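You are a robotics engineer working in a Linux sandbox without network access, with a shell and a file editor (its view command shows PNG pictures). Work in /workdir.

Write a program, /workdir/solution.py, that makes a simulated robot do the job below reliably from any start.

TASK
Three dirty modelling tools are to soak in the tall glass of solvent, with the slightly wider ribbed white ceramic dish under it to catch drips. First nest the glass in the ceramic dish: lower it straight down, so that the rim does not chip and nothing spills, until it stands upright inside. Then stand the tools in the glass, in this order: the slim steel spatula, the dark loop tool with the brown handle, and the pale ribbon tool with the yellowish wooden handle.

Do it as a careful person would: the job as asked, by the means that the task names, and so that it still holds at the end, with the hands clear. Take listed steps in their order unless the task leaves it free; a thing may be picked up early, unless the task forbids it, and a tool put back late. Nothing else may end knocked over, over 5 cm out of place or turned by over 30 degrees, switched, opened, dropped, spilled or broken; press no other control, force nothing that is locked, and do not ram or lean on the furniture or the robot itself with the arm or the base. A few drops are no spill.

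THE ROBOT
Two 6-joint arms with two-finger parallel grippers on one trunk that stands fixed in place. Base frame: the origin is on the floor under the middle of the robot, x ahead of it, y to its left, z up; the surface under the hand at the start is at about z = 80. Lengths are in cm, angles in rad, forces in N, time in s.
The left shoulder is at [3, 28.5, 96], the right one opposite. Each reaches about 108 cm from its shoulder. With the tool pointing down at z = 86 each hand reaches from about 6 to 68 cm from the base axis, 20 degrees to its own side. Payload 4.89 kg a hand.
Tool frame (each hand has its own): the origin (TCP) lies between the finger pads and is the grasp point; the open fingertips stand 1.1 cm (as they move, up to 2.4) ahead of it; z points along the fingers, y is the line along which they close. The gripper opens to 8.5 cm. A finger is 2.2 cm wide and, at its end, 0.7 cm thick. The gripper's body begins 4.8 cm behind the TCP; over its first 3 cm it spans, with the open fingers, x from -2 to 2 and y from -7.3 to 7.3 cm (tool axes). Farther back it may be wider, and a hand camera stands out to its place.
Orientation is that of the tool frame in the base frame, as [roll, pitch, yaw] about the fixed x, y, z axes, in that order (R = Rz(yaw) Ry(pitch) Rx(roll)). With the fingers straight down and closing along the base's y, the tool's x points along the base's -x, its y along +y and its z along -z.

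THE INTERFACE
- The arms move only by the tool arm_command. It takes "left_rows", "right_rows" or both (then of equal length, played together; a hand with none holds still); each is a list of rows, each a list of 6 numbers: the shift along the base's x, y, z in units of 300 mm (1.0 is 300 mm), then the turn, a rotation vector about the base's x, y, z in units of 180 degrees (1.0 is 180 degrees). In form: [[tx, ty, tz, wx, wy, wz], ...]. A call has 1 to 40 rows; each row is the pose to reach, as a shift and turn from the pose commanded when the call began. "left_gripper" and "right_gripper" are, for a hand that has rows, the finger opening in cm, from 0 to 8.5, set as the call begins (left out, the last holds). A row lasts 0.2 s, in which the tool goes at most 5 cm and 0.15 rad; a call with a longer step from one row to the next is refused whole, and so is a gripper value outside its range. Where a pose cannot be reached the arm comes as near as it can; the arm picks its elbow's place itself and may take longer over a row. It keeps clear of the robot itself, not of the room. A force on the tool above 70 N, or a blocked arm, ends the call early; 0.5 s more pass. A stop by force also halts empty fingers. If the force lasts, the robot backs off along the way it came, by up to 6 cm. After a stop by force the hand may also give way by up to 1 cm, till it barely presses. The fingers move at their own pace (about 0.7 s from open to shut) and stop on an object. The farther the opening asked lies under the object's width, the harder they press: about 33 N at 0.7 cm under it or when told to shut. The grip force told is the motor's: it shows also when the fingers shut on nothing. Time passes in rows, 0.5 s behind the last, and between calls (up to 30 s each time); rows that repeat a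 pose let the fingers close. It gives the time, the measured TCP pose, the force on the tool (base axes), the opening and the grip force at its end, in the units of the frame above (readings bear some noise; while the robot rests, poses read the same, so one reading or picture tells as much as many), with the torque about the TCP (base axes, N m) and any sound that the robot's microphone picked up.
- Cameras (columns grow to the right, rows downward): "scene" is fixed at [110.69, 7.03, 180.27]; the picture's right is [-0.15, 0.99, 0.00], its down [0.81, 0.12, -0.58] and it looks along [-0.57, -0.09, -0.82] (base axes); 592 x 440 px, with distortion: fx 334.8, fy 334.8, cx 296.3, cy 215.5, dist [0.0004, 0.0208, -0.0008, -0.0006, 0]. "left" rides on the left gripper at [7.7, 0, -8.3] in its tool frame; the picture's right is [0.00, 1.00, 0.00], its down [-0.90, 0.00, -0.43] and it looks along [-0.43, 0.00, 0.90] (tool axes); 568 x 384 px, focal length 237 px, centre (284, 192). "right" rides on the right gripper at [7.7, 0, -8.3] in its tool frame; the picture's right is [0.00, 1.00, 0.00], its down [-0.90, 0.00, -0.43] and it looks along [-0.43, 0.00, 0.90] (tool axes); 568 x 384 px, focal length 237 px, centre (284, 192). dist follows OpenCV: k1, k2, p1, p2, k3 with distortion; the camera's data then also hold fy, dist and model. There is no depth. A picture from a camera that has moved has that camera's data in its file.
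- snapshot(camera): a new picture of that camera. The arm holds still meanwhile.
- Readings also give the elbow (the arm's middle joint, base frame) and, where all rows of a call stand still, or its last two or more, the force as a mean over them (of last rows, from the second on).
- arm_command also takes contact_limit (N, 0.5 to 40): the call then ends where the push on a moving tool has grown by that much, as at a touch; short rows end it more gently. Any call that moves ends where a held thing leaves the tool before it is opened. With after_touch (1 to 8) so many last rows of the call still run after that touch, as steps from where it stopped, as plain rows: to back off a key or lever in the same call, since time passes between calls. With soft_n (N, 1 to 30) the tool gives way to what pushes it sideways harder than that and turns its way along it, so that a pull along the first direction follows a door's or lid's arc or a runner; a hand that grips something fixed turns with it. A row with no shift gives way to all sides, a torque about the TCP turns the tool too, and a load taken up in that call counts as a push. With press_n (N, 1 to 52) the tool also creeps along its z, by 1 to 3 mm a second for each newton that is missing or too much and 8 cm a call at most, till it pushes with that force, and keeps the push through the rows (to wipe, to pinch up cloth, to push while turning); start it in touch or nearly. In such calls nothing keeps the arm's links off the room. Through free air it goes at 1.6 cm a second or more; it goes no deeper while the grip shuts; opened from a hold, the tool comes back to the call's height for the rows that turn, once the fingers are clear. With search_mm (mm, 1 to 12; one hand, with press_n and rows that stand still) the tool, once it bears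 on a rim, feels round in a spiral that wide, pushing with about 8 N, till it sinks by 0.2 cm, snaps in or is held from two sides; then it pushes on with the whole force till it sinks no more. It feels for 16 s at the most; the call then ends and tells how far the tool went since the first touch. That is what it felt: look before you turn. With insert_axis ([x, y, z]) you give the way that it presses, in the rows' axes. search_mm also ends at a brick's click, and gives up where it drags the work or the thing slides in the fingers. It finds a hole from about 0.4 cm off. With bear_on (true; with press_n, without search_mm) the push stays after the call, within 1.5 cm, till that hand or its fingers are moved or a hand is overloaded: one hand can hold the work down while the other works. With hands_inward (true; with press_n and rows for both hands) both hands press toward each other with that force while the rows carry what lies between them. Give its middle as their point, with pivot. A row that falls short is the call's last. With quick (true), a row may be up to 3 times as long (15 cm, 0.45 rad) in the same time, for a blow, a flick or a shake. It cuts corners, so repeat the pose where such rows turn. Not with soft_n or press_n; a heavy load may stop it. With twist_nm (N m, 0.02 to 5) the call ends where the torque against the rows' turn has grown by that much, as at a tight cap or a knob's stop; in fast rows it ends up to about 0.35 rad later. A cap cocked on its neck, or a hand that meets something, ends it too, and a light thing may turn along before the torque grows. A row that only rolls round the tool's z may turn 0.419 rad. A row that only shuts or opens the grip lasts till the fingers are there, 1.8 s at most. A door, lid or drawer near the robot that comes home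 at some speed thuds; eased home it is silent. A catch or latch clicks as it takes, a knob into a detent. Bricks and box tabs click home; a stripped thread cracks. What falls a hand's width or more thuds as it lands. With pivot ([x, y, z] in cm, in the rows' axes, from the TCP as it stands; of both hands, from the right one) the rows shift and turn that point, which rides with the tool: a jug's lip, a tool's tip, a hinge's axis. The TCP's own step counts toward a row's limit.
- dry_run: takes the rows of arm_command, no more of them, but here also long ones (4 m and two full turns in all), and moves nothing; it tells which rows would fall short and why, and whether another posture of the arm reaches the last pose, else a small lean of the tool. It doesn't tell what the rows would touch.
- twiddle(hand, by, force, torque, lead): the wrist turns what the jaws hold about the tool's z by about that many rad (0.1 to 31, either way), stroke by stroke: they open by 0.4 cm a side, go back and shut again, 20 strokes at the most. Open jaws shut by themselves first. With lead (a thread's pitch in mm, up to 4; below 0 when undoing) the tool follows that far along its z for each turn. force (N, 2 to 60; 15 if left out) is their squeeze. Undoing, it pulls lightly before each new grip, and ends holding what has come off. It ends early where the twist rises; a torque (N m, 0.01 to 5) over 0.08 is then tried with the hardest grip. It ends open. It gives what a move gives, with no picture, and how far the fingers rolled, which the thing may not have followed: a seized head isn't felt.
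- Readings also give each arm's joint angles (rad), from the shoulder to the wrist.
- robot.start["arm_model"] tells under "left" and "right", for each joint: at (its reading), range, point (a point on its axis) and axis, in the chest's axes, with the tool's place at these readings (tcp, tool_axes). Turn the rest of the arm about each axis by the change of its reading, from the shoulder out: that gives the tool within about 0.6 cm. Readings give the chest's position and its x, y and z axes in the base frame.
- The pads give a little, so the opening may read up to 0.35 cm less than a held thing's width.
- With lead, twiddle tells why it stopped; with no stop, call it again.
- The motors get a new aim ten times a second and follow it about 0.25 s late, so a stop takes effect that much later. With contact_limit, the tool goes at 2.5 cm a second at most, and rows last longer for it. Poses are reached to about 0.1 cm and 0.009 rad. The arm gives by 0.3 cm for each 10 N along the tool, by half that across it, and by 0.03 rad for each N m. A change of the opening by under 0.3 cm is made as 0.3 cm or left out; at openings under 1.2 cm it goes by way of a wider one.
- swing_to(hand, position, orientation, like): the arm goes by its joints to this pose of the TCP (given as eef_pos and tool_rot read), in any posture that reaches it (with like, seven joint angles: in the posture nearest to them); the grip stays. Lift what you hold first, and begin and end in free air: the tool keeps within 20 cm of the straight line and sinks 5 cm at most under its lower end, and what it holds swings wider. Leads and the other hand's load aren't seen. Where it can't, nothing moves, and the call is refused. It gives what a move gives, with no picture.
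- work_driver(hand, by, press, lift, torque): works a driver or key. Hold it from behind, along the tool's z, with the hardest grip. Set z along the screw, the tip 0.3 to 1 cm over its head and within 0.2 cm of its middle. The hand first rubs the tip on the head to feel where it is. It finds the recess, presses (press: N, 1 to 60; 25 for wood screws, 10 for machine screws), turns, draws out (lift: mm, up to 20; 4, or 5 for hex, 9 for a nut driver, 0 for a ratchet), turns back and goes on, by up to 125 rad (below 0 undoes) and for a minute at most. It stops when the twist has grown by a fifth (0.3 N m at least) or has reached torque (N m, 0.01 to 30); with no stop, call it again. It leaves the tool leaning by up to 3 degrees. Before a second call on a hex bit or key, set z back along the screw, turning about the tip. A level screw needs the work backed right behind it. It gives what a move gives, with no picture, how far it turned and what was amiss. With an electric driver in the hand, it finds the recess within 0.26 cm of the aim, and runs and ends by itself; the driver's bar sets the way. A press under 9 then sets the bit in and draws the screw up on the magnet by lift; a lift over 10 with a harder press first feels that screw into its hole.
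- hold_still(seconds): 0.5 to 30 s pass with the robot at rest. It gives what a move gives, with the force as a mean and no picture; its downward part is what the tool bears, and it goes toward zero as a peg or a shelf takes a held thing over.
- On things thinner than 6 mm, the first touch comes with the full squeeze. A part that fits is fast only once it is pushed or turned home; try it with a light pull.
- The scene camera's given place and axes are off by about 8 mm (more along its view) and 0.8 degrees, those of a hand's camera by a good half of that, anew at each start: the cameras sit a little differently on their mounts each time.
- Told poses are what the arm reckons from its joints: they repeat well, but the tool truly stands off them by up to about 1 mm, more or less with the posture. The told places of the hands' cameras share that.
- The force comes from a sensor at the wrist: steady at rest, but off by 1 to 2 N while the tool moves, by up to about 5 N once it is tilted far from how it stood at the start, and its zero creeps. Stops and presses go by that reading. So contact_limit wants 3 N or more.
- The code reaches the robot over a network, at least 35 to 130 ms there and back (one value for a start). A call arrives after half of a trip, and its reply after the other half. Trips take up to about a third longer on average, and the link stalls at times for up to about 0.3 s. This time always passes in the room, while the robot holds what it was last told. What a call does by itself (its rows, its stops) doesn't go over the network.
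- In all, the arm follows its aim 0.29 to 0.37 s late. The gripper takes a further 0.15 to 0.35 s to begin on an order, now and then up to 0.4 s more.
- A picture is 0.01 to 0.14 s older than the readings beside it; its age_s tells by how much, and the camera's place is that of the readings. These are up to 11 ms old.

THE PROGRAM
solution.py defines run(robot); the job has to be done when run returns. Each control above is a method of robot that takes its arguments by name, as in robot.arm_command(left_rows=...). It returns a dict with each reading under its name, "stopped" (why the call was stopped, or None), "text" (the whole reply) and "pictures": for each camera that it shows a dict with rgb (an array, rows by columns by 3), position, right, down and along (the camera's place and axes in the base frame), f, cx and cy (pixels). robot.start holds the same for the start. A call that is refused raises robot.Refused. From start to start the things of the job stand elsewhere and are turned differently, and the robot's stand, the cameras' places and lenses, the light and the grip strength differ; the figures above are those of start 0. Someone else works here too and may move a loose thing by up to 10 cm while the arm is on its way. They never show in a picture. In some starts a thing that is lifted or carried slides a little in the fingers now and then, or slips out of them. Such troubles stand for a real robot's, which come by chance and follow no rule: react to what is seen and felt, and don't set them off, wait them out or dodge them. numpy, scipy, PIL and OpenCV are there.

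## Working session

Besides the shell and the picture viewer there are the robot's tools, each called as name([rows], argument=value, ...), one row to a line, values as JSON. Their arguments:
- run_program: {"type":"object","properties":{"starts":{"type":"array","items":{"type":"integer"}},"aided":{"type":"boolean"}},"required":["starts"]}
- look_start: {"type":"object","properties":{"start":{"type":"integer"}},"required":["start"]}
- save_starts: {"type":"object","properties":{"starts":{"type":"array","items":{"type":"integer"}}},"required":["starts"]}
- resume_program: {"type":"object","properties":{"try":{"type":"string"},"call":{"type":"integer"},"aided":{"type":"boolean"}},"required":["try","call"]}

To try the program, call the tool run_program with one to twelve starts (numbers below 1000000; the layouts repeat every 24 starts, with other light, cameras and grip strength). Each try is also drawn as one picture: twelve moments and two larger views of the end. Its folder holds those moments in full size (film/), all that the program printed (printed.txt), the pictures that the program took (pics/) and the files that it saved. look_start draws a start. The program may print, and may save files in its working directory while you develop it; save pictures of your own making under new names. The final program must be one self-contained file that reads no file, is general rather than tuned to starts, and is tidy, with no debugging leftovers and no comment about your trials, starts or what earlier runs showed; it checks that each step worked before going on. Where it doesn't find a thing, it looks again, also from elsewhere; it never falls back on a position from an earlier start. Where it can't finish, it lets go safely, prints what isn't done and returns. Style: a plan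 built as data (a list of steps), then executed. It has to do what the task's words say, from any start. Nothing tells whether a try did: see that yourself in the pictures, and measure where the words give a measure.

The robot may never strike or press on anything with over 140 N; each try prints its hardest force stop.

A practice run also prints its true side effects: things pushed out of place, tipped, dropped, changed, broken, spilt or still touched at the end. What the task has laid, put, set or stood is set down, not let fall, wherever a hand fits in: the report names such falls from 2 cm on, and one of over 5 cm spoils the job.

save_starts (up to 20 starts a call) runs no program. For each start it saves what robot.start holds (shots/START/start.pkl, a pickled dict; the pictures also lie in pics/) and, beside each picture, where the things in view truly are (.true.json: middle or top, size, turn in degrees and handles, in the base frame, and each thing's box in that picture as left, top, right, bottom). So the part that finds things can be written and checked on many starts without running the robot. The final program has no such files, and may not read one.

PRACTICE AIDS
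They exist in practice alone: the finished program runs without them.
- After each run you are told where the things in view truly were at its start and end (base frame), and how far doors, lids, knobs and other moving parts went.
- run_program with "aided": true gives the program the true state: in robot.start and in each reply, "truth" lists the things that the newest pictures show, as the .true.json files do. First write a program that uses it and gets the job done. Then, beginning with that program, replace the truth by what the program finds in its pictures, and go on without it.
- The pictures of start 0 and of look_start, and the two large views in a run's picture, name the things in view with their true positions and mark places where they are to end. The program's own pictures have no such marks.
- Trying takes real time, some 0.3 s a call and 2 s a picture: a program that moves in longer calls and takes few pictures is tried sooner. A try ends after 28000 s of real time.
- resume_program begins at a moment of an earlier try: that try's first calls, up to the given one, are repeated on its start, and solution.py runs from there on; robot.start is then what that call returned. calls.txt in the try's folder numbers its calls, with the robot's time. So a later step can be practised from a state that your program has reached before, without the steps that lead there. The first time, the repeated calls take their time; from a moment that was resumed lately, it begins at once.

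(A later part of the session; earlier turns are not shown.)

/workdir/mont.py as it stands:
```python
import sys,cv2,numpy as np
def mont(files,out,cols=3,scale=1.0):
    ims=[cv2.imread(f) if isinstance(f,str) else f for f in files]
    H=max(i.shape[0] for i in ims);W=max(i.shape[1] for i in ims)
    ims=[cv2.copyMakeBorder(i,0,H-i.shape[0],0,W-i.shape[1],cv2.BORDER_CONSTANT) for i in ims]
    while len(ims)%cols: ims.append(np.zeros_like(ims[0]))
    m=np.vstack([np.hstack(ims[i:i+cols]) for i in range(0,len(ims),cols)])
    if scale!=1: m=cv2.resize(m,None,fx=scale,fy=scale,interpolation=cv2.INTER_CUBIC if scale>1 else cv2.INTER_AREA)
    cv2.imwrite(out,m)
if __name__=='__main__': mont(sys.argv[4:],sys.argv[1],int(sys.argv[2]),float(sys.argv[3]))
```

```bash
cd /workdir && cat src/g_plan.py; cat devwrap.py t18.py
```

```text
# ---------------------------------------------------------------- planning moves

ROUGH_HAND = np.array([[0, 0, -1, 4.5], [0, 4, -6, 4], [0, -4, -6, 4], [7, 0, -10, 3.5], [0, 0, -12, 5.0]])
LINK_MARGIN = 1.5         # kept between the arm's links and the room
ARM_GAP = 3.5             # kept between the two arms
EASING = 0.25             # the room to be gained for each cm on the way out of a tight place
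JOINT_TRAVEL = np.array([50.0, 50.0, 40.0, 20.0, 16.0, 8.0])      # cm that a turn of 1 rad is worth
CAMERA_AIM = aimed([-0.2, 0, 1], np.array([1.0, 0, 0]))           # the middle of the view past the fingers


def gaps(centres, radii, other_centres, other_radii):
    """The narrowest gap between a set of balls, in each of a batch of poses, and a set that stands still."""
    centres, other_centres = np.float32(centres), np.float32(other_centres)
    squares = -2 * centres @ other_centres.T
    squares += np.sum(centres ** 2, axis=-1)[..., None]
    squares += np.sum(other_centres ** 2, axis=-1)
    distances = np.sqrt(np.abs(squares, out=squares), out=squares)
    distances -= other_radii
    return (distances.min(axis=-1) - radii).min(axis=-1)


def travel(a, b):
    return np.linalg.norm((a - b) * JOINT_TRAVEL, axis=-1)


def strain(q):
    """A cost for a nearly straight wrist or a tightly folded elbow."""
    return 6 * np.maximum(0.65 - np.sin(q[..., 4]), 0) + 6 * np.maximum(q[..., 2] - 2.4, 0)


def through(poses, spacing=0.5):
    """Hand poses along straight ways through these poses."""
    legs = [straight(a, b, spacing) for a, b in zip(poses, poses[1:])]
    return np.vstack([leg[0] for leg in legs]), np.vstack([leg[1] for leg in legs])


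class Room:
    """What is known of the things round the robot, and the ways past them."""

    def __init__(self, body):
        self.body = body
        self.bench = None
        self.rims = {}            # vessel: the centre of its rim
        self.standing = {}        # tool: its rod in the glass, from the centre of the rim
        self.random = np.random.default_rng(0)

    def top_of(self, vessel):
        return self.rims[vessel][2] + max([0, *(rod.butt[2] + 0.3 for rod in self.standing.values() if vessel is GLASS)])

    def distance(self, points, ignore=(), wary=False):
        distance = self.bench.distance(points, wary)
        for vessel, rim in self.rims.items():
            if vessel not in ignore:
                out = np.linalg.norm(points[..., :2] - rim[:2], axis=-1) - vessel.radius
                up = points[..., 2] - self.top_of(vessel)
                outside = np.hypot(np.maximum(out, 0), np.maximum(up, 0))
                distance = np.minimum(distance, outside + np.minimum(np.maximum(out, up), 0))
        return distance

    def rough_balls(self, hand, postures=None):
        """All the room an arm takes up in these postures, or as it stands."""
        centres, radii = self.body.arms[hand].balls(self.body.joints(hand) if postures is None else postures, ROUGH_HAND)
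        return centres.reshape(-1, 3), np.tile(radii, len(centres))

    def slack(self, hand, q, on_hand, ignore=(), other_postures=None, wary=False):
        """The least room to spare in each posture, with the balls on_hand riding along."""
        arm = self.body.arms[hand]
        centres, radii = arm.balls(q, on_hand)
        radii[:-len(on_hand)] += LINK_MARGIN
        slack = (self.distance(centres, ignore, wary) - radii).min(axis=1)
        centres, radii = arm.balls(q, ROUGH_HAND)
        inner, outer = slice(len(arm.links[1]) + len(arm.links[2])), slice(-len(ROUGH_HAND), None)
        spans = np.linalg.norm(centres[:, outer, None] - centres[:, None, inner], axis=-1)
        own = (spans - radii[outer, None] - radii[inner]).min(axis=(1, 2)) - 1.0
        trunk = gaps(centres[:, len(arm.links[1]):], radii[len(arm.links[1]):], TRUNK[:, :3], TRUNK[:, 3])
        apart = gaps(centres, radii, *self.rough_balls(other(hand), other_postures)) - ARM_GAP
        return np.min([slack, own, trunk, apart], axis=0)

    def crowding(self, hand, q, other_postures):
        """A cost for postures that leave the other arm little room to change its plans."""
        apart = gaps(*self.body.arms[hand].balls(q, ROUGH_HAND), *self.rough_balls(other(hand), other_postures))
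        return 0.6 * np.maximum(ARM_GAP + 5 - apart, 0)

    def reach(self, hand, p, R, on_hand, ignore=(), other_postures=None):
        """The postures for a batch of hand poses and their slack, which is -inf out of reach."""
        q, reached = self.body.arms[hand].solve(p, R)
        return q, np.where(reached, self.slack(hand, q, on_hand, ignore, other_postures), -np.inf)

    def way_slack(self, hand, poses, on_hand, ignore=(), other_postures=None):
        """The least slack on the straight ways through these hand poses."""
        q, slack = self.reach(hand, *through(poses, 1.5), on_hand, ignore, other_postures)
        return slack.min() if np.abs(np.diff(q, axis=0)).max() < 0.3 else -np.inf

    def route(self, hand, goal, on_hand, low=None):
        """Dense hand poses along a clear way to the posture goal; it keeps the point low near the ground."""
        arm, start = self.body.arms[hand], self.body.joints(hand)

        def postures(bends, count):
            share = np.linspace(0, 1, count)[:, None]
            q = start + share * (goal - start) + np.sin(np.pi * share * np.arange(1, 5)) @ bends
            return np.clip(q, np.minimum(arm.low, start), np.maximum(arm.high, start))

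        def lack(q, wary):
            """How much room is missing along each way. Near a tight end, no more is asked for than there."""
            slack = self.slack(hand, q.reshape(-1, 6), on_hand, wary=wary).reshape(q.shape[:-1])
            p = arm.poses(q.reshape(-1, 6))[0].reshape(*q.shape[:-1], 3)
            asked = np.minimum(*(slack[..., end] + EASING * np.linalg.norm(p - p[..., end, :], axis=-1) - 0.3
                                 for end in ([0], [-1])))
            return np.maximum(np.minimum(asked, 0) - slack, 0)

        def costs(bends, wary):
            q = postures(bends, 36)
            missing = lack(q, wary)
            cost = travel(q[:, 1:], q[:, :-1]).sum(axis=1) + 30 * missing.sum(axis=1) + 200 * missing.max(axis=1)
            if low is not None:
                p, R = arm.poses(q.reshape(-1, 6))
                points = p + R @ low
                cost += 6 * (points[:, 2] - self.bench.height(points)).reshape(len(q), -1).mean(axis=1)
            return cost

        direct = postures(np.zeros((4, 6)), 200)
        if low is None and lack(direct, True).max() < 0.3:
            return arm.poses(direct)
        for wary, reserve in (True, 0.0), (True, 0.7), (False, 0.0), (False, 0.6), (False, 1.2):
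            mean = np.outer([1, 0, 0.25, 0], reserve * (arm.rest - (start + goal) / 2) * [0, 1, 1, 1, 1, 0])
            spread = np.outer([1.0, 0.5, 0.3, 0.2], [0.15, 0.15, 0.2, 0.25, 0.25, 0.3])
            best = mean
            for _ in range(16):
                bends = np.concatenate([best[None], mean + spread * self.random.standard_normal((70, 4, 6))])
                elite = bends[np.argsort(costs(bends, wary))[:10]]
                best, mean, spread = elite[0], elite.mean(axis=0), 0.6 * spread + 0.4 * elite.std(axis=0)
            way = postures(best, 200)
            if lack(way, False).max() < 0.3 and (not wary or lack(way, True).max() < 1.0):
                return arm.poses(way)
        raise Failed(f"found no clear way for the {hand} arm")

    def viewpoints(self, hand, points, distance, other_postures=None):
        """The postures that have all the points in clear view, and the direction from them to the camera in each."""
        azimuth, elevation, roll = (np.radians(a).ravel() for a in np.meshgrid(
            np.arange(0, 360, 15), (20, 32, 45, 58, 71, 84), (0, 45, -45, 90, -90, 180)))
        directions = np.column_stack([np.cos(azimuth) * np.cos(elevation), np.sin(azimuth) * np.cos(elevation),
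                                      np.sin(elevation)])
        R = aimed(-directions, UP) @ turn(np.outer(roll, UP)) @ CAMERA_AIM.T
        target = np.mean(points, axis=0)
        eyes = target + distance * directions
        q, slack = self.reach(hand, eyes - R @ CAMERA_AT, R, hand_balls(FULL_OPEN, 2.5), (), other_postures)
        right, down, ahead = np.moveaxis((points - eyes[:, None]) @ R @ CAMERA_AXES, -1, 0)
        lower_edge = np.where(np.abs(right) < 0.25 * ahead, 0.5, 0.12)
        framed = np.all((np.abs(right) < 1.1 * ahead) & (down > -0.76 * ahead) & (down < lower_edge * ahead), axis=1)
        sight = target + directions[:, None] * np.linspace(9, distance, 8)[:, None]
        unhidden = gaps(sight, np.zeros(8), *self.rough_balls(other(hand), other_postures)) > 0
        usable = (slack > 0) & framed & unhidden & self.bench.in_sight(eyes[:, None], points).all(axis=1)
        return q[usable], directions[usable]


# ---------------------------------------------------------------- planning the glass's way into the dish

GLASS_HOLDS = ((70, 7.0), (62, 10.0), (45, 11.8), (0, 11.2))     # the hand's lean, its height over the foot
CARRY_HEIGHT = 1.2
OVER_DISH = DISH.height + 0.9


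@dataclass(frozen=True)
class GlassPlan:
    """One hand's way of holding the glass: its orientation at the pick and at the dish."""
    hand: str
    height: float
    pick: np.ndarray
    place: np.ndarray

    def resembles(self, plan):
        return ((self.hand, self.height) == (plan.hand, plan.height)
                and max(np.linalg.norm(self.pick - plan.pick), np.linalg.norm(self.place - plan.place)) < 0.5)

    def at(self, centre, R, foot=0.0):
        """The hand pose that holds the glass round centre, with its foot so far over the table."""
        return np.r_[centre[:2], TABLE_Z + foot + self.height], R

    def clear_of(self, centre, R, foot=0.0):
        """The pose from which the open hand slides round the glass."""
        level = R[:, 2] * [1, 1, 0]
        back = -unit(level) * 7.5 + UP if np.linalg.norm(level) > 0.5 else UP * 8.0
        return self.at(centre, R, foot)[0] + back, R

    def beside(self, glass, dish, foot):
        """The pose that holds the glass next to the dish, on the side that it comes from."""
        gap = min(np.linalg.norm((glass - dish)[:2]), GLASS.radius + DISH.radius + 1.6)
        return self.at(dish[:2] + gap * unit((glass - dish)[:2]), self.place, foot)

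    def way(self, glass, dish):
        """The hand's poses at the glass and on the way from there, and those at the dish."""
        return ([self.clear_of(glass, self.pick), self.at(glass, self.pick), self.beside(glass, dish, CARRY_HEIGHT)],
                [self.beside(glass, dish, OVER_DISH), self.at(dish, self.place, OVER_DISH),
                 self.at(dish, self.place, DISH.floor), self.clear_of(dish, self.place, DISH.floor)])


def repeats(pose, missed, near):
    """How many of the hand poses that came to nothing are so near to this one."""
    return sum(np.linalg.norm(p - pose[0]) + 2 * np.linalg.norm(R - pose[1]) < near for p, R in missed)


def glass_plans(room, parked, missed):
    """Ways to take the glass by its wall and carry it into the dish: the best first, and no two alike."""
    glass, dish = room.rims[GLASS], room.rims[DISH]
    azimuths = np.radians(np.arange(0, 360, 15))
    on_hand = hand_balls(FULL_OPEN, 0.8)
    options = []
    for hand, (rank, (lean, height)) in itertools.product(HANDS, enumerate(GLASS_HOLDS)):
        plans = [GlassPlan(hand, height, R, R) for R in (leaning(a, np.radians(lean)) for a in azimuths)]

        def costs(centre, foot):
            poses = [pose for plan in plans for pose in (plan.at(centre, plan.pick, foot),
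                                                         plan.clear_of(centre, plan.pick, foot))]
            q, slack = room.reach(hand, *map(np.array, zip(*poses)), on_hand, [GLASS], parked[other(hand)])
            return np.where(slack > 0, strain(q) - 0.5 * np.minimum(slack, 2), np.inf).reshape(-1, 2).max(axis=1), q[::2]

        (at_glass, q_glass), (at_dish, q_dish) = costs(glass, 0.0), costs(dish, DISH.floor)
        at_glass += travel(q_glass, parked[hand]) / 40
        at_glass += [2 * repeats(plan.at(glass, plan.pick), missed, 2.5) for plan in plans]
        for i, j in itertools.product(np.flatnonzero(at_glass < np.inf), np.flatnonzero(at_dish < np.inf)):
            swing = np.linalg.norm(rotvec(plans[i].pick.T @ plans[j].pick))
            cost = 5 * rank + 1.5 * swing + at_glass[i] + at_dish[j] + travel(q_glass[i], q_dish[j]) / 40
            options.append((cost, replace(plans[i], place=plans[j].pick)))
    considered = []
    for _, plan in sorted(options, key=lambda option: option[0]):
        if len(considered) < 150 and not any(plan.resembles(earlier) for earlier in considered):
            considered.append(plan)
            if room.way_slack(plan.hand, sum(plan.way(glass, dish), []), on_hand, [GLASS], parked[other(plan.hand)]) > 0:
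                yield plan


# ---------------------------------------------------------------- planning a tool's way into the glass

PAD_CORNER = np.array([-PAD_HALF, 0.0, TIP_Z])       # what touches down first when the hand leans
TOOL_OPENING = 2.7
LOW_CARRY = 4.0
TABLE_EDGE = 21.0
BARE_TABLE = (29.0, -33.0), (52.0, 37.0)


@dataclass(frozen=True)
class Grasp:
    """A pinch on a lying tool, with the hand leaning along it so that the tool points ahead."""
    hand: str
    rod: Rod
    grip: float
    lean: float
    twist: float

    @property
    def makeshift(self):
        """Whether it only serves to lay the tool where it can be taken properly."""
        tool = self.rod.tool
        return self.grip not in tool.grips or abs(self.twist) > 0.5 or np.degrees(self.lean) < tool.lean - 15

    @property
    def opening(self):
        return TOOL_OPENING + 3 * abs(np.sin(self.twist))

    @property
    def pose(self):
        R = leaning(np.arctan2(self.rod.axis[1], self.rod.axis[0]) + self.twist, self.lean)
        return self.rod.at(self.grip) - UP * self.rod.tool.parts[0].radius - R @ PAD_CORNER, R

    @property
    def approach(self):
        """The poses on the way in: standing off, hovering, just over the grip."""
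        p, R = self.pose
        back = -R[:, 2] * [1, 1, 0]
        return [(p + back * 7.0 + UP * 6.0, R), (p + back * 0.8 + UP * 2.6, R), (p + UP * 1.0, R)]

    def lift(self, p, R):
        """The poses on the way out with the tool, from where the hand has closed."""
        far, near, over = (spot - self.pose[0] for spot, _ in self.approach)
        return [(p + offset, R) for offset in (0, over, near, (near + far) / 2)]

    def held(self, p, R):
        """The rod in the frame of the hand that has closed at this pose, drawn midway between the fingers."""
        held = self.rod.seen_from(p, R)
        axis = unit(held.axis * [1, 0, 1])
        return replace(held, butt=held.at(self.grip) * [1, 0, 1] - self.grip * axis, axis=axis)


def grasp_options(rod, hand, makeshift):
    """Grasps of one kind, each with its cost."""
    tool = rod.tool
    if makeshift:
        choices = itertools.product(np.arange(1.2, tool.handle - 0.5, 1.5), (0, 20, 40, 60),
                                    (0, 25, -25, 50, -50, 180, 155, -155, 130, -130))
    else:
        choices = itertools.product(tool.grips, (66, 60, 53, 45, 35), (0, 14, -14, 28, -28))
    for (grip, lean, twist), end in itertools.product(choices, (rod, rod.reversed())[:1 + tool.two_ended]):
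        grasp = Grasp(hand, end, grip, np.radians(lean), np.radians(twist))
        yield 14 * abs(np.sin(grasp.twist)) + (
            12 + abs(grip - tool.handle / 2) / 3 if makeshift else
            1.5 * tool.grips.index(grip) + abs(lean - tool.lean) / 8), grasp


def plan_grasp(room, rod, parked, missed):
    """The best grasp that the room allows, by a hand that can go on to the glass, unlike those that missed."""
    ranked = []
    for hand, makeshift in itertools.product(HANDS, (False, True)):
        costs, grasps = zip(*grasp_options(rod, hand, makeshift))
        if not makeshift:
            try:
                plan_insertion(room, hand, grasps[0].held(*grasps[0].pose), parked[other(hand)])
            except Failed:
                costs = np.add(costs, 12)
        for opening in {grasp.opening for grasp in grasps}:
            alike = [(cost, grasp) for cost, grasp in zip(costs, grasps) if grasp.opening == opening]
            p, R = map(np.array, zip(*(pose for _, grasp in alike for pose in grasp.approach)))
            q, slack = room.reach(hand, p, R, padded(gripper_balls(opening), 0.3), (), parked[other(hand)])
            pads = room.distance(p[:, None] + finger_balls(opening)[:, :3] @ R.transpose(0, 2, 1)).min(axis=1)
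            for (cost, grasp), spare, gap, first in zip(alike, slack.reshape(-1, 3).min(axis=1), pads[2::3], q[::3]):
                cost += 15 * max(0.5 - gap, 0) - 1.5 * min(spare, 1.2) + travel(first, parked[hand]) / 100
                cost += 3 * repeats(grasp.pose, missed, 1.2)
                ranked += [(cost, grasp)] * bool(spare > 0)
    for _, grasp in sorted(ranked, key=lambda option: option[0]):
        on_hand = padded(gripper_balls(grasp.opening), 0.3)
        if room.way_slack(grasp.hand, grasp.approach, on_hand, (), parked[other(grasp.hand)]) > 0:
            return grasp
    raise Failed(f"found no way to grip the {rod.tool.name} where it lies")


def holding(held, directions, wrist_sides):
    """Hand orientations that point a held tool in these directions, with the wrist toward these sides."""
    return aimed(directions, wrist_sides) @ aimed(held.axis, np.array([1.0, 0, -1.0])).T


def plan_laying(room, hand, held, parked, onward=None):
    """The pose, if any, that holds a tool just over the bare table: on the way to a posture, or for either hand."""
    spots = level_grid(*BARE_TABLE, 3.0, TABLE_Z + held.tool.parts[0].radius).reshape(-1, 1, 3)
    spots, axes = (part.reshape(-1, 3) for part in np.broadcast_arrays(spots, SPOKES[::2]))
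    line = spots[:, None] + np.linspace(-0.5, 0.5, 7)[:, None] * held.tool.length * axes[:, None]
    around = line[:, :, None] + 4.0 * SPOKES[::6]
    free = ((room.bench.height(around) < TABLE_Z + 0.3) & (around[..., 0] > TABLE_EDGE + 4)).all(axis=(1, 2))
    free &= room.distance(line + UP * 4).min(axis=1) > 3.7
    costs = np.where(free, np.linalg.norm((spots - room.rims[GLASS])[:, :2], axis=1) / 8, np.inf)
    near = np.argsort(costs)[:700]
    spots, axes, costs, R = spots[near], axes[near], costs[near], holding(held, axes[near], UP)
    p, on_hand = spots - R @ held.middle, padded(gripper_balls(TOOL_OPENING), 0.3)
    q, slack = room.reach(hand, p + UP * LOW_CARRY, R, hand_balls(TOOL_OPENING, 2.5), (), parked[other(hand)])
    costs += strain(q) + travel(q, room.body.joints(hand)) / 40 + np.where(slack > 0, 0, np.inf)
    if onward is not None:
        costs += travel(q, onward) / 25
    else:
        tool = held.tool
        retakes = [Grasp(hand, Rod(tool, spot - axis * tool.length / 2, axis), tool.grips[0], np.radians(tool.lean), 0)
                   for spot, axis in zip(spots, axes)]
        poses = tuple(map(np.array, zip(*(grasp.approach[2] for grasp in retakes))))
        costs += sum(6 * (room.reach(h, *poses, on_hand, (), parked[other(h)])[1] < 0.5) for h in HANDS)
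    for i in np.argsort(costs)[:min(40, np.isfinite(costs).sum())]:
        if room.way_slack(hand, [(p[i] + UP * 6, R[i]), (p[i] + UP, R[i])], on_hand, (), parked[other(hand)]) > 0:
            return p[i] + UP * LOW_CARRY, R[i]
    return None


@dataclass(frozen=True)
class Insertion:
    """A straight way down into the glass: at p the tool's tip is on its floor, and the hand may sink to p + least."""
    p: np.ndarray
    R: np.ndarray
    least: float
    hover: float

    def pose(self, rise):
        return self.p + UP * rise, self.R


def plan_insertion(room, hand, held, other_postures=None, blocked=()):
    """Where to lower a held tool so that it reaches the floor by the wall, past the tools that stand there."""
    rim = room.rims[GLASS]
    floor = rim[2] - GLASS.height + GLASS.floor
    opening = held.tool.release
    fingers = hand_balls(opening)
    fingers, tool = fingers[fingers[:, 2] > -8], held.balls()
    balls, on_tool = np.vstack([fingers, tool]), np.arange(len(fingers) + len(tool)) >= len(fingers)
    margins = np.r_[np.full(len(fingers), 0.2), np.linspace(0.15, 0.55, len(tool))]
    entering = np.abs(balls[:, 1]) < opening / 2 + 1.5
    standing = [ball + [*rim, 0] for rod in room.standing.values() for ball in rod.balls(30)]
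    grip = (PAD_CORNER - held.butt) @ held.axis
    azimuths = np.radians(np.arange(0, 360, 15))
    upright = holding(held, -UP, np.array([heading(a) for a in azimuths]))

    def judge(x):
        """x: where the grip is over the glass, and how far the tool leans toward x and y."""
        R = turn(np.cross(UP, np.pad(x[..., 2:], ((0, 0), (0, 0), (0, 1)))).reshape(-1, 3)).reshape(*x.shape[:2], 3, 3)
        R = R @ upright[:, None]
        p = np.concatenate([rim[:2] + x[..., :2] - (R @ held.at(grip))[..., :2], floor - (R @ held.tip)[..., 2:]], axis=-1)
        centres = p[..., None, :] + balls[:, :3] @ np.swapaxes(R, -1, -2)
        out = np.linalg.norm(centres[..., :2] - rim[:2], axis=-1)
        from_wall = np.maximum(GLASS_BORE - out, np.where(on_tool, 0, np.maximum(out - GLASS.radius, 0)))
        overlap = (balls[:, 3] + margins) ** 2 - from_wall ** 2
        least = np.where(overlap > 0, rim[2] + np.sqrt(np.abs(overlap)) - centres[..., 2], -1.5).max(axis=-1)
        centres[..., 2] += np.maximum(least, 0)[..., None]
        passing = np.full(least.shape, np.inf)
        for *spot, radius in standing:
            offsets = np.maximum(centres[..., entering, :] - spot, [-np.inf, -np.inf, 0])
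            passing = np.minimum(passing, (np.linalg.norm(offsets, axis=-1) - balls[entering, 3]).min(axis=-1) - radius)
        upper = on_tool & (centres[..., 2] < rim[2] + 0.5) & (centres[..., 2] > floor + 7)
        to_lean = np.where(upper, GLASS_BORE - out - balls[:, 3], 3.0).min(axis=-1)
        lean = np.linalg.norm(x[..., 2:], axis=-1)
        outward = np.sum(unit(x[..., :2] + 1e-6) * x[..., 2:], axis=-1)
        cost = (2.5 * np.maximum(least, 0) + 0.8 * np.maximum(least, -0.8) + 4 * np.maximum(0.7 - passing, 0)
                + 0.8 * to_lean + 6 * np.abs(lean - 0.13) + 6 * (lean - outward))
        for tip in blocked:
            cost += 4 * np.maximum(1.5 - np.linalg.norm(centres[..., -1, :2] - tip[:2], axis=-1), 0)
        return cost, p, R, least

    best = np.zeros((len(azimuths), 1, 4))
    for spread in 0.7 ** np.arange(9):
        x = best + spread * np.array([1.2, 1.2, 0.15, 0.15]) * room.random.standard_normal((len(azimuths), 70, 4))
        x = np.concatenate([best, x], axis=1)
        best = np.take_along_axis(x, judge(x)[0].argmin(axis=1)[:, None, None], axis=1)
    costs, p, R, least = (value[:, 0] for value in judge(best))
    hover = room.top_of(GLASS) + 3.0 - floor
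    on_hand = hand_balls(opening, 1.5)
    q, slack = room.reach(hand, p + UP * hover, R, on_hand, list(room.rims), other_postures)
    costs = costs + travel(q, room.body.joints(hand)) / 35
    for i in np.argsort(costs):
        plan = Insertion(p[i], R[i], least[i], hover)
        way = [plan.pose(hover), plan.pose(max(least[i], 0))]
        if slack[i] > 0 and least[i] < 4.5 and room.way_slack(hand, way, on_hand, list(room.rims), other_postures) > 0:
            return plan
    raise Failed(f"found no way to lower the {held.tool.name} into the glass")


# ======== development wrapper (not part of the final program)
import pickle, time, traceback, builtins
np.set_printoptions(precision=2, suppress=True, linewidth=200)
_out = open('log.txt', 'w'); _log = []; _state = dict(job=None, stack=[], truth={}, t0=time.time())
def note(*a):
    j = _state['job']; _out.write('%5.0f %4.0f ' % (j.body.now['t'] if j else 0, time.time() - _state['t0']) + ' '.join(map(str, a)) + '\n'); _out.flush()
def print(*a):
    builtins.print(*a); note('PRINT', *a)
def _fmt(v):
    if isinstance(v, Rod): return 'Rod(%s butt %s tip %s %.2f)' % (v.tool.name[:6], v.butt, v.tip, v.score)
    if isinstance(v, (Tool, Vessel)): return v.name
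    if isinstance(v, Insertion): return 'Ins(az %d tilt %d least %.2f)' % (np.degrees(np.arctan2(v.R[1, 0], v.R[0, 0])), np.degrees(np.arccos(-v.R[2, 2])), v.least)
    if isinstance(v, Grasp): return 'Grasp(%s %.1f lean %d twist %d)' % (v.hand, v.grip, round(np.degrees(v.lean)), round(np.degrees(v.twist))) + _fmt(v.rod)
    if isinstance(v, GlassPlan): return 'GP(%s %.1f az %d %d)' % (v.hand, v.height, *[np.degrees(np.arctan2(R[1, 0], R[0, 0])) for R in (v.pick, v.place)])
    if isinstance(v, dict): return _fmt(list(v.values()))
    if isinstance(v, (tuple, list)): return '(' + ', '.join(_fmt(x) for x in v) + ')'
    if isinstance(v, float): return '%.2f' % v
    if isinstance(v, np.ndarray) and v.size > 6: return '[..]'
    return str(v)
def _trace(owner, name, show=True):
    f = owner[name] if isinstance(owner, dict) else getattr(owner, name)
    def g(*a, **k):
        _state['stack'].append(name)
        try:
            r = f(*a, **k)
            if show and not (name == 'fit_rod' and {'merit', 'examine', 'standing_in', 'in_fingers'} & set(_state['stack'])): note(' ' * len(_state['stack']), name, [x.name for x in a if isinstance(x, (Tool, Vessel))] or '', '->', _fmt(r), show(a) if callable(show) else '')
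            return r
        finally: _state['stack'].pop()
    owner.__setitem__(name, g) if isinstance(owner, dict) else setattr(owner, name, g)
def _tr(name):
    t = _state['truth'].get(name); return 'TRUE %s yaw %s tilt %s z %s' % (t['centre'], t['yaw'], t['tilt'], t['foot_top_z']) if t else ''
_trace(Job, 'plan_glass')
for _n in ('plan_grasp', 'plan_insertion', 'fit_rod', 'lying_candidates'): _trace(globals(), _n, _n != 'lying_candidates' and (_n != 'fit_rod' or (lambda a: '')))
for _n in ('survey_pictures', 'find_tool', 'pick_up', 'insert', 'take_glass', 'carry_glass', 'locate', 'check_nested', 'look_into_glass', 'merit', 'carry_tool', 'lay_down'):
    if hasattr(Job, _n): _trace(Job, _n, _n in ('pick_up', 'insert', 'carry_tool', 'lay_down'))
_trace(Job, 'examine', lambda a: ('guess', _fmt(a[1]), _tr(a[1].tool.name)))
_trace(globals(), 'plan_laying')
_trace(globals(), 'fit_rim', lambda a: [np.round(rim_score(p, a[1], a[2]), 2) for p in a[0]] if len(a) > 3 else ''); _trace(Job, 'held_rim'); _trace(globals(), 'in_fingers')
_trace(Job, 'sight', lambda a: (a[0].room.rims[a[1]], _tr('tall glass' if a[1] is GLASS else 'spirit dish')))
_trace(Job, 'stands', lambda a: _tr(a[1].name)); _trace(globals(), 'standing_in')
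_trace(Body, 'feel', lambda a: (a[0].pose(a[1])[0] - a[2], a[0].now[a[1] + '_ft_force'], a[0].opening(a[1])))
_trace(Body, 'grip')
_command = Body.command
def _cmd(self, hand, rows, **o):
    r = _command(self, hand, rows, **o); _state['calls'] = _state.get('calls', 0) + 1
    if r and 'as was asked' not in r: note('STOP call', _state['calls'], hand, r, self.pose(hand)[0], self.opening(hand), self.now.get('sound'))
    return r
Body.command = _cmd
_init = Job.__init__
def _new(self, robot):
    _init(self, robot); _state['job'] = self; snap = robot.snapshot
    class R:
        def snapshot(_, camera):
            x = snap(camera=camera); _state['calls'] = _state.get('calls', 0) + 1
            d = dict(x['pictures'][camera]); d['rgb'] = cv2.imencode('.png', np.asarray(d['rgb']))[1]
            tag = 'survey' if 'survey_pictures' in _state['stack'] and self.room.bench is None else '/'.join(_state['stack'])
            _log.append(dict(tag=tag, cam=camera, pic=d, now={k: v for k, v in self.body.now.items() if k not in ('pictures', 'arm_model', 'text', 'truth')}, truth=x.get('truth')))
            if tag != 'survey': note('    pic', len(_log) - 1, 'call', _state['calls'], camera, tag, self.body.pose(camera)[0])
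            for t in x.get('truth') or []:
                o = _state['truth'].get(t['name'])
                if o and not t['name'].startswith(('clay cr', 'clay pe', 'clay co')) and np.linalg.norm(np.subtract(o['centre'], t['centre'])) > .25: note('      MOVED', t['name'], t['centre'], t.get('yaw'), t.get('tilt'), t.get('foot_top_z'))
                _state['truth'][t['name']] = t
            return x
    self.robot = R()
Job.__init__ = _new
_run = run
def run(robot):
    try: _run(robot)
    except Exception: note(traceback.format_exc()); raise
    finally:
        j = _state['job']; pickle.dump(_log, open('log.pkl', 'wb'))
        pickle.dump({h: c.mount for h, c in j.cameras.items()}, open('mounts.pkl', 'wb'))
        if j.room.bench: pickle.dump({k: (np.float16(v) if k == 'free' else v) for k, v in j.room.bench.__dict__.items()}, open('bench.pkl', 'wb'))
from lib import *
import sys,time
for run in sys.argv[1:]:
    P,b=cached(run)
    sets=[]
    for i,p in enumerate(P):
        if p.tag.split('/')[-1] in('look_into_glass',):
            if sets and sets[-1][-1]==i-1 and len(sets[-1])<3: sets[-1].append(i)
            else: sets.append([i])
    for ix in sets:
        T={}
        for p in P[:ix[-1]+1]: T.update(p.truth)
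        pics=[P[i] for i in ix]
        if 'tall glass' not in T: continue
        rim=np.array(T['tall glass']['centre'])+UP*7.4
        present=[t for n,t in TOOLS.items() if n in T and np.linalg.norm(np.array(T[n]['centre'][:2])-rim[:2])<3]
        each=lambda r: np.array([rod_scores([p],r.tool,r.butt[None],r.axis[None],r.tool.standing_parts)[0] for p in pics])
        F=standing_in(pics,rim,present); o=['%s %.2f %s'%(k.name[:5],r.score,each(r)) for k,r in F.items()]
        nxt=[t for t in TOOLS.values() if t not in present][:1]
        if nxt: F=standing_in(pics,rim,present+nxt); o+=['|| ABSENT',nxt[0].name[:5]]+['%s %.2f %s'%(k.name[:5],r.score,each(r)) for k,r in [min(F.items(),key=lambda x:x[1].score)]]
        print(run[5:],ix[0],' '.join(o))
```

```bash
cd /workdir && ls runs | tail -40 | tr '\n' ' '; echo; for d in runs/019_start*; do echo $d; grep -h -E "plan_glass|held_rim|fit_rim.*\[array" $d/log.txt | cut -c1-200 | head -12; done 2>/dev/null | head -110
```

```text
008_start8 009_start3 010_start0 010_start1 010_start10 010_start2 010_start3 010_start9 011_start0 011_start1 011_start11 011_start12 011_start13 011_start14 012_start0 012_start7 013_start0 013_start7 014_start12 014_start14 014_start2 014_start3 014_start5 014_start9 015_start0 015_start1 016_start11 016_start14 016_start19 016_start4 017_start4 018_start4 019_start11 019_start122 019_start127 019_start130 019_start137 019_start143 019_start19 019_start4 
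runs/019_start11
  111  307   plan_glass  -> (GP(right 7.0 az 135 135), [ 0.31 -0.32  2.21  1.97  0.86  1.08], [0.17 0.07 1.89 1.88 0.82 1.45]) 
  139  340     pic 37 call 81 right carry_glass/held_rim [34.85 -9.33 88.21]
  139  340     fit_rim ['glass'] -> ([35.   -9.35 96.23], 0.77) [array([0.47, 0.38]), array([0.41, 0.48])]
  139  340     fit_rim ['glass'] -> ([34.81 -9.48 95.77], 0.53) [array([0.03, 0.48]), array([0.16, 0.44])]
  139  340     fit_rim ['glass'] -> ([34.66 -9.35 95.02], 0.14) [array([-0.07,  0.65]), array([0.03, 0.62])]
  139  340    held_rim  -> [ 0.15 -0.02  8.03] 
  143  346     pic 39 call 84 right carry_glass/held_rim [43.96 -9.93 92.39]
  143  346     fit_rim ['glass'] -> ([ 44.03  -9.97 100.42], 0.80) [array([0.76, 0.44]), array([0.34, 0.48])]
  143  346     fit_rim ['glass'] -> ([ 43.88 -10.14 100.1 ], 0.68) [array([-0.01,  0.46]), array([0.06, 0.48])]
  143  346     fit_rim ['glass'] -> ([ 44.28 -10.21  98.17], 0.18) [array([0.02, 0.46]), array([0.14, 0.48])]
  143  346    held_rim  -> [ 0.07 -0.04  8.03] 
  183  400    fit_rim ['glass'] -> ([ 44.22 -10.01  95.73], 0.69) [array([0.68, 1.  ]), array([0.74, 1.  ]), array([0.73, 1.  ]), array([0.39, 1.  ]), array([0.81, 1.  ])]
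runs/019_start122
  113  298   plan_glass  -> (GP(right 7.0 az 119 135), [ 0.2  -0.    1.96  1.9   0.82  1.49], [ 0.6  -0.18  2.23  2.53  1.03  1.75]) 
  142  332     pic 37 call 81 right carry_glass/held_rim [ 35.49 -13.65  88.19]
  142  332     fit_rim ['glass'] -> ([ 35.43 -13.76  96.22], 0.71) [array([0.37, 0.19]), array([0.58, 0.4 ])]
  142  332     fit_rim ['glass'] -> ([ 35.57 -13.26  95.87], 0.49) [array([-0.09,  0.19]), array([0.04, 0.27])]
  142  332     fit_rim ['glass'] -> ([ 35.41 -13.52  94.12], 0.09) [array([0.02, 0.21]), array([-0.07,  0.5 ])]
  142  332    held_rim  -> [-0.06 -0.11  8.03] 
  147  340     pic 39 call 84 right carry_glass/held_rim [ 28.29 -18.98  92.4 ]
  147  340     fit_rim ['glass'] -> ([ 28.31 -18.94 100.3 ], 0.84) [array([0.29, 0.15]), array([0.97, 0.52])]
  147  340     fit_rim ['glass'] -> ([ 28.18 -18.75 100.24], 0.63) [array([-0.05,  0.21]), array([-0.04,  0.25])]
  147  340     fit_rim ['glass'] -> ([ 28.03 -19.13  98.61], 0.06) [array([-0.05,  0.21]), array([0.05, 0.33])]
  147  340    held_rim  -> [0.02 0.04 7.9 ] 
  184  383    fit_rim ['glass'] -> ([ 28.3  -19.23  95.76], 0.89) [array([0.06, 0.15]), array([0.42, 0.42]), array([0.92, 1.  ]), array([0.98, 1.  ]), array([0.95, 1.  ])]
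runs/019_start127
  117  313   plan_glass  -> (GP(right 7.0 az 150 150), [0.57 0.24 1.71 2.   0.82 1.64], [ 0.05 -0.25  2.15  1.7   0.84  1.28]) 
  147  350     pic 37 call 81 right carry_glass/held_rim [ 32.38 -12.94  88.22]
  147  350     fit_rim ['glass'] -> ([ 32.4  -13.07  96.28], 0.87) [array([0.3 , 0.54]), array([0.49, 0.48])]
  147  350     fit_rim ['glass'] -> ([ 32.23 -12.64  95.87], 0.49) [array([0.  , 0.44]), array([-0.09,  0.46])]
  147  350     fit_rim ['glass'] -> ([ 32.59 -12.77  94.25], 0.14) [array([0.15, 0.31]), array([-0.06,  0.6 ])]
  147  350    held_rim  -> [ 0.02 -0.13  8.06] 
  151  357     pic 39 call 84 right carry_glass/held_rim [33.32 -3.6  92.29]
  151  358     fit_rim ['glass'] -> ([ 33.47  -3.19 100.82], 0.78) [array([0.45, 0.48]), array([0.8 , 0.42])]
  151  358     fit_rim ['glass'] -> ([ 33.17  -3.98 100.  ], 0.72) [array([-0.07,  0.5 ]), array([0.12, 0.38])]
  151  358     fit_rim ['glass'] -> ([33.38 -3.92 97.53], 0.11) [array([-0.07,  0.58]), array([-0.03,  0.42])]
  151  358    held_rim  -> [0.15 0.41 8.53] 
  188  405    fit_rim ['glass'] -> ([33.29 -4.15 95.7 ], 0.78) [array([0.77, 0.52]), array([0.78, 0.71]), array([0.85, 1.  ]), array([0.62, 0.9 ]), array([0.84, 1.  ])]
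runs/019_start130
  114  305   plan_glass  -> (GP(right 7.0 az 165 165), [0.5  0.27 1.72 2.2  0.84 1.89], [-0.81 -0.76  2.27  0.97  1.08  0.06]) 
  148  346     pic 37 call 82 right carry_glass/held_rim [31.44  7.65 88.23]
  148  346     fit_rim ['glass'] -> ([31.61  7.56 96.26], 0.83) [array([0.53, 0.46]), array([0.26, 0.42])]
  148  346     fit_rim ['glass'] -> ([31.61  7.24 96.01], 0.64) [array([0.02, 0.38]), array([-0.05,  0.23])]
  148  346     fit_rim ['glass'] -> ([31.53  7.97 94.41], 0.21) [array([-0.05,  0.44]), array([0.01, 0.29])]
  148  346    held_rim  -> [ 0.17 -0.09  8.03] 
  152  352     pic 39 call 85 right carry_glass/held_rim [28.67 16.59 92.35]
  152  352     fit_rim ['glass'] -> ([ 28.75  16.61 100.41], 0.79) [array([0.81, 0.5 ]), array([0.11, 0.23])]
  152  352     fit_rim ['glass'] -> ([28.75 16.25 99.97], 0.69) [array([-0.01,  0.46]), array([-0.01,  0.29])]
  152  352     fit_rim ['glass'] -> ([29.08 16.61 98.53], 0.16) [array([-0.08,  0.46]), array([0.07, 0.25])]
  152  352    held_rim  -> [0.07 0.02 8.06] 
  198  410    fit_rim ['glass'] -> ([28.32 16.63 95.89], 0.82) [array([0.12, 0.25]), array([0.38, 0.92]), array([0.51, 1.  ]), array([0.77, 1.  ]), array([0.65, 1.  ])]
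runs/019_start137
  118  300   plan_glass  -> (GP(left 10.0 az -135 -135), [-0.5  -0.3   2.08  1.42  0.94  0.39], [ 0.61 -0.29  2.46  2.89  0.91  1.85]) 
  150  341     pic 37 call 81 left carry_glass/held_rim [27.57 16.29 91.21]
  150  341     fit_rim ['glass'] -> ([27.48 16.2  96.11], 0.43) [array([0.18, 0.23]), array([0.17, 0.48])]
  150  341     fit_rim ['glass'] -> ([27.53 15.99 95.73], 0.34) [array([0.05, 0.23]), array([-0.02,  0.5 ])]
  150  341     fit_rim ['glass'] -> ([27.34 16.05 94.36], 0.16) [array([-0.1 ,  0.25]), array([-0.1 ,  0.35])]
  150  341    held_rim  -> [-0.09 -0.09  4.9 ] 
  154  348     pic 39 call 84 left carry_glass/held_rim [24.08 24.9  95.52]
  154  348     fit_rim ['glass'] -> ([24.04 24.58 99.95], 0.43) [array([0.22, 0.19]), array([0.12, 0.38])]
  154  348     fit_rim ['glass'] -> ([24.04 24.58 99.95], 0.43) [array([-0.  ,  0.23]), array([-0.13,  0.38])]
  154  348     fit_rim ['glass'] -> ([23.89 24.58 98.64], 0.20) [array([-0.04,  0.27]), array([-0.08,  0.4 ])]
  154  348    held_rim  -> [-0.04 -0.32  4.43] 
  195  400    fit_rim ['glass'] -> ([23.87 24.9  95.92], 0.73) [array([-0.09,  0.21]), array([0.42, 0.81]), array([0.92, 1.  ]), array([0.73, 1.  ]), array([0.1 , 0.65])]
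runs/019_start143
  112  309   plan_glass  -> (GP(left 7.0 az -150 -150), [-0.04 -0.44  2.23  1.52  0.86  1.17], [ 0.86 -0.08  2.34  3.16  1.28  2.25]) 
  145  351     pic 37 call 81 left carry_glass/held_rim [29.76 20.55 88.24]
  145  351     fit_rim ['glass'] -> ([29.85 20.61 96.27], 0.58) [array([-0.04,  0.19]), array([0.64, 0.5 ])]
  145  351     fit_rim ['glass'] -> ([29.54 20.27 95.83], 0.41) [array([-0.04,  0.19]), array([0.01, 0.48])]
  145  351     fit_rim ['glass'] -> ([29.91 20.25 94.39], 0.08) [array([-0.03,  0.23]), array([0.01, 0.54])]
  145  351    held_rim  -> [0.09 0.06 8.03] 
  149  359     pic 39 call 84 left carry_glass/held_rim [30.37 29.67 92.29]
  149  359     fit_rim ['glass'] -> ([ 30.33  29.76 100.25], 0.45) [array([0.12, 0.06]), array([0.13, 0.31])]
  149  359     fit_rim ['glass'] -> ([29.81 29.31 99.57], 0.49) [array([0., 0.]), array([0.02, 0.38])]
  149  359     fit_rim ['glass'] -> ([30.46 29.91 98.  ], 0.13) [array([-0.01,  0.1 ]), array([-0.04,  0.42])]
  149  359    held_rim  -> [-0.56 -0.36  7.28] 
  190  407    fit_rim ['glass'] -> ([30.91 30.25 95.76], 0.76) [array([-0.08,  0.17]), array([0.81, 0.83]), array([0.81, 1.  ]), array([0.86, 1.  ]), array([0.39, 1.  ])]
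runs/019_start19
  114  304   plan_glass  -> (GP(right 7.0 az 150 150), [0.61 0.37 1.61 2.29 0.87 2.04], [ 0.68 -0.19  2.09  2.26  1.09  0.97]) 
  147  341     pic 37 call 81 right carry_glass/held_rim [ 29.73 -23.64  88.21]
  147  341     fit_rim ['glass'] -> ([ 29.67 -23.62  95.83], 0.72) [array([0., 0.]), array([0.46, 0.31])]
  147  341     fit_rim ['glass'] -> ([ 29.71 -23.13  95.77], 0.73) [array([0.01, 0.08]), array([0.08, 0.38])]
  147  341     fit_rim ['glass'] -> ([ 29.26 -23.58  94.73], 0.24) [array([-0.04,  0.19]), array([-0.16,  0.5 ])]
  147  341    held_rim  -> [-0.02  0.51  7.56] 
  151  347     pic 39 call 84 right carry_glass/held_rim [ 22.87 -17.67  92.83]
  151  347     fit_rim ['glass'] -> ([ 23.   -17.71 100.79], 0.69) [array([0.63, 0.4 ]), array([0.49, 0.31])]
  151  347     fit_rim ['glass'] -> ([ 22.89 -18.01 100.42], 0.58) [array([0.  , 0.35]), array([0.06, 0.31])]
  151  347     fit_rim ['glass'] -> ([ 23.09 -17.71  99.11], 0.14) [array([-0.02,  0.31]), array([0.06, 0.38])]
  151  347    held_rim  -> [ 0.13 -0.04  7.96] 
  188  392    fit_rim ['glass'] -> ([ 22.96 -17.22  95.79], 0.73) [array([0.03, 0.25]), array([-0.07,  0.29]), array([0.85, 1.  ]), array([0.85, 1.  ]), array([0.73, 0.83])]
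runs/019_start4
  116  292   plan_glass  -> (GP(right 7.0 az 165 165), [ 0.76 -0.02  1.94  2.31  1.12  1.06], [-0.4  -0.97  2.36  1.1   0.91  0.51]) 
  146  330     pic 37 call 82 right carry_glass/held_rim [23.65 -4.28 88.14]
  146  330     fit_rim ['glass'] -> ([23.46 -4.36 96.07], 0.82) [array([0.5, 0.5]), array([0.35, 0.56])]
  146  330     fit_rim ['glass'] -> ([23.5  -4.62 95.85], 0.63) [array([0.04, 0.44]), array([-0.02,  0.52])]
  146  330     fit_rim ['glass'] -> ([23.44 -4.39 94.29], 0.23) [array([0.12, 0.4 ]), array([0.07, 0.67])]
  146  330    held_rim  -> [-0.19 -0.08  7.93] 
  150  337     pic 39 call 85 right carry_glass/held_rim [23.51  5.16 92.51]
  150  337     fit_rim ['glass'] -> ([ 23.44   5.16 100.54], 0.80) [array([0.91, 0.48]), array([0.41, 0.5 ])]
  150  337     fit_rim ['glass'] -> ([ 23.43   4.93 100.35], 0.71) [array([-0.01,  0.48]), array([-0.1 ,  0.48])]
  150  337     fit_rim ['glass'] -> ([23.64  5.07 98.72], 0.17) [array([-0.06,  0.42]), array([0.05, 0.52])]
  150  337    held_rim  -> [-0.07  0.    8.03] 
  199  396    fit_rim ['glass'] -> ([22.93  5.02 95.7 ], 0.76) [array([0.27, 0.46]), array([0.46, 0.94]), array([0.93, 1.  ]), array([0.98, 1.  ]), array([0.92, 0.81])]
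```

```bash
cd /workdir && sed -i 's/len(sets\[-1\])<3/len(sets[-1])<5/' t18.py && cat lib.py && timeout 550 python t18.py runs/019_start137 runs/019_start4 runs/019_start11 runs/019_start122 2>&1 | cut -c1-330
```

```text
import glob,pickle
for _f in sorted(glob.glob('/workdir/src/*.py')): exec(compile(open(_f).read(),_f,'exec'))
np.set_printoptions(precision=2,suppress=True,linewidth=170)
def load(s): return pickle.load(open(f'/workdir/shots/{s}/start.pkl','rb'))
class FakeRobot:
    class Refused(Exception): pass
    def __init__(s,st): s.start=st
def robot_balls(arms,now):
    out=[]
    for h in HANDS:
        w=now[h+'_grip_width']
        c,r=arms[h].balls(np.array(now[h+'_joint angles'])[Arm.JOINTS],np.vstack([finger_balls(w),gripper_balls(w)])); out.append(np.column_stack([c[0],r]))
    return np.vstack(out)
def loadrun(path):
    L=pickle.load(open(path+'/log.pkl','rb')); st=load(0); arms={h:Arm(st,h) for h in HANDS}; mounts={h:Camera() for h in HANDS}
    P=[]
    for e in L:
        if e['cam']=='scene': continue
        p=Picture(mounts[e['cam']],e['pic'],robot_balls(arms,e['now'])); p.hand=e['cam']; p.tag=e['tag']; p.truth={t['name']:t for t in e.get('truth') or []}; p.now=e['now']; P.append(p)
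    return P,mounts
RUNS=['runs/005_start0']+['runs/006_start%d'%i for i in range(1,9)]
def bgr(p): return np.uint8(p.rgb[...,::-1]).copy()
from mont import mont
def getrun(run):
    P,m=loadrun(run); M=pickle.load(open('mounts.pkl','rb'))
    if run not in M:
        calibrate([p for p in P if p.tag=='survey'],list(m.values())); M[run]={h:v.mount.copy() for h,v in m.items()}; pickle.dump(M,open('mounts.pkl','wb'))
    for h in m: m[h].mount[:]=M[run][h]
    balance_colours([p for p in P if p.tag=='survey'],list(m.values()))
    for p in P: p.free=p.clear_of(p.robot_balls,0.3)
    return P
def truth0(run):
    s=int(run.split('start')[1])%24; d={}
    import json
    for c in ('left','right','scene'):
        for t in json.load(open(f'shots/{s}/pics/000_{c}.true.json'))['things']: d[t['name']]=t
    return d
def topview(cloud,k=4,lo=(10,-70),hi=(120,70)):
    n=((hi[0]-lo[0])*2,(hi[1]-lo[1])*2); H=np.full(n,np.nan); ij=np.int32((cloud[:,:2]-lo)*2); ok=(ij>=0).all(1)&(ij<n).all(1)
    o=np.argsort(cloud[ok,2]); H[tuple(ij[ok][o].T)]=cloud[ok,2][o]
    return colour(H,k)
def colour(H,k):
    v=np.uint8(np.interp(np.nan_to_num(H),[79,81,85,88,112],[0,40,80,190,255])); im=cv2.applyColorMap(v,cv2.COLORMAP_TURBO); im[np.isnan(H)]=255
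    return cv2.resize(im,None,fx=k/2,fy=k/2,interpolation=cv2.INTER_NEAREST)
SURV=['runs/011_start%d'%i for i in (0,1,11,12,13,14)]
import os
def getcloud(run,P):
    f=run+'/cloud.npy'
    if not os.path.exists(f): np.save(f,surface_points([p for p in P if p.tag=='survey']))
    return np.load(f)
def getbench(run,P):
    T=truth0(run); return Bench(getcloud(run,P),[np.array(T[n]['centre']) for n in('tall glass','spirit dish')])

def true_rod(run,name):
    sg,z0,sl,half={'steel spatula':(-1,85.78,0,7.85),'dark loop tool':(1,87.0,0,5.65),'pale ribbon tool':(1,86.65,-0.105,8.0)}[name]
    t=truth0(run)[name]; u=unit(heading(np.radians(t['yaw']+(1.0 if sg>0 else 0)))*sg+UP*sl); return np.array([*t['centre'][:2],z0])-half*u,u
def showtones(v):
    s=np.exp(np.clip(v[...,0],2,7)); g=(s*(1-v[...,1]+v[...,2]))/3; return np.uint8(np.clip(np.stack([g-v[...,2]*s,g,g+v[...,1]*s],-1),0,255))
def getlog(run,which=None):
    """pictures of a devwrap run, and its bench"""
    L=pickle.load(open(run+'/log.pkl','rb')); st=load(0); arms={h:Arm(st,h) for h in HANDS}; cams={h:Camera() for h in HANDS}
    for h,m in pickle.load(open(run+'/mounts.pkl','rb')).items(): cams[h].mount[:]=m
    P=[]
    for e in L:
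        d=dict(e['pic']); d['rgb']=cv2.imdecode(d['rgb'],cv2.IMREAD_UNCHANGED)
        p=Picture(cams[e['cam']],d,robot_balls(arms,e['now'])); p.hand=e['cam']; p.tag=e['tag']; p.truth={t['name']:t for t in e.get('truth') or []}; p.now=e['now']; P.append(p)
    balance_colours([p for p in P if p.tag=='survey'],list(cams.values()))
    b=Bench.__new__(Bench); b.__dict__=pickle.load(open(run+'/bench.pkl','rb')); b.free=b.free.astype(np.float32)
    return P,b
TOOLS={'steel spatula':SPATULA,'dark loop tool':LOOP_TOOL,'pale ribbon tool':RIBBON_TOOL}
COLL=['runs/014_start%d'%i for i in (2,3,5,9,12,14)]
def strip(p,butt,axis,length,k=20,w=2.5,m=2.5):
    side=unit(np.cross(axis,butt+axis*length/2-p.position))
    s,t=np.meshgrid(np.arange(-m,length+m,1/k),np.arange(-w,w,1/k))
    v,seen=p.sample(np.float32(p.rgb/p.camera.cast),butt+s[...,None]*axis+t[...,None]*side)
    return np.uint8(np.clip(v[...,::-1],0,255)*(0.5+0.5*seen[...,None]))
def parts_of(pics,rod,coloured=()):
    global tool_score
    keep=tool_score; out=[]
    def spy(parts,ev): out.append(np.array(ev)[:,0]); return keep(parts,ev)
    tool_score=spy
    try: s=rod_scores(pics,rod.tool,rod.butt[None],rod.axis[None],coloured)[0]
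    finally: tool_score=keep
    return round(s,2),out[0]
import copyreg
def cached(run):
    f=run+'/P.pkl'
    if not os.path.exists(f):
        P,b=getlog(run)
        pickle.dump([(dict(p.__dict__,camera=None,rgb=np.uint8(p.rgb),grey=None),p.camera.cast) for p in P],open(f,'wb'))
    P=[]
    for d,cast in pickle.load(open(f,'rb')):
        p=Picture.__new__(Picture); p.__dict__=d; p.camera=Camera(); p.camera.cast=cast; p.grey=p.rgb@np.float32([.3,.5,.2]); P.append(p)
    b=Bench.__new__(Bench); b.__dict__=pickle.load(open(run+'/bench.pkl','rb')); b.free=b.free.astype(np.float32)
    return P,b
019_start137 40 || ABSENT steel steel 0.50 [0.5  0.58 0.53 0.32 0.48]
019_start137 53 steel 0.74 [0.79 0.79 0.77 0.67 0.58] || ABSENT dark  dark  0.47 [0.38 0.69 0.48 0.46 0.33]
019_start137 71 dark  0.68 [0.64 0.45 0.67 0.84 0.76] steel 0.70 [0.69 0.47 0.79 0.58 0.81] || ABSENT pale  steel 0.57 [0.65 0.63 0.43 0.38 0.68]
019_start137 84 pale  0.88 [0.81 0.93 0.8  0.92 0.86] dark  0.75 [0.78 0.72 0.75 0.8  0.67] steel 0.63 [0.52 0.62 0.7  0.64 0.6 ]
019_start4 40 || ABSENT steel steel 0.35 [0.38 0.22 0.33 0.21 0.52]
019_start4 53 steel 0.73 [0.72 0.51 0.7  0.76 0.81] || ABSENT dark  dark  0.49 [0.36 0.41 0.42 0.59 0.64]
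019_start4 66 dark  0.80 [0.76 0.81 0.84 0.73 0.86] steel 0.70 [0.84 0.83 0.37 0.71 0.68] || ABSENT pale  pale  0.61 [0.38 0.75 0.64 0.47 0.75]
019_start4 79 pale  0.91 [0.8  0.92 0.87 0.95 0.93] dark  0.70 [0.62 0.55 0.8  0.72 0.79] steel 0.81 [0.78 0.77 0.66 0.86 0.92]
019_start11 40 || ABSENT steel steel 0.31 [0.1  0.1  0.55 0.21 0.56]
019_start11 53 steel 0.59 [0.55 0.64 0.4  0.53 0.84] || ABSENT dark  dark  0.50 [0.55 0.55 0.43 0.49 0.44]
019_start11 69 dark  0.83 [0.82 0.85 0.73 0.76 0.94] steel 0.56 [0.83 0.57 0.42 0.39 0.56] || ABSENT pale  pale  0.45 [0.63 0.75 0.31 0.23 0.33]
019_start11 82 pale  0.88 [0.86 0.93 0.89 0.81 0.91] dark  0.77 [0.74 0.78 0.78 0.63 0.88] steel 0.60 [0.75 0.27 0.62 0.51 0.85]
019_start122 40 || ABSENT steel steel 0.47 [0.39 0.39 0.55 0.27 0.59]
019_start122 53 steel 0.80 [0.81 0.73 0.79 0.75 0.78] || ABSENT dark  dark  0.41 [0.35 0.48 0.75 0.17 0.24]
019_start122 66 dark  0.84 [0.84 0.87 0.84 0.72 0.93] steel 0.81 [0.86 0.74 0.86 0.81 0.65] || ABSENT pale  steel 0.62 [0.81 0.38 0.71 0.51 0.59]
019_start122 85 pale  0.85 [0.78 0.93 0.91 0.82 0.75] dark  0.81 [0.81 0.85 0.68 0.82 0.9 ] steel 0.73 [0.65 0.74 0.63 0.75 0.8 ]
```

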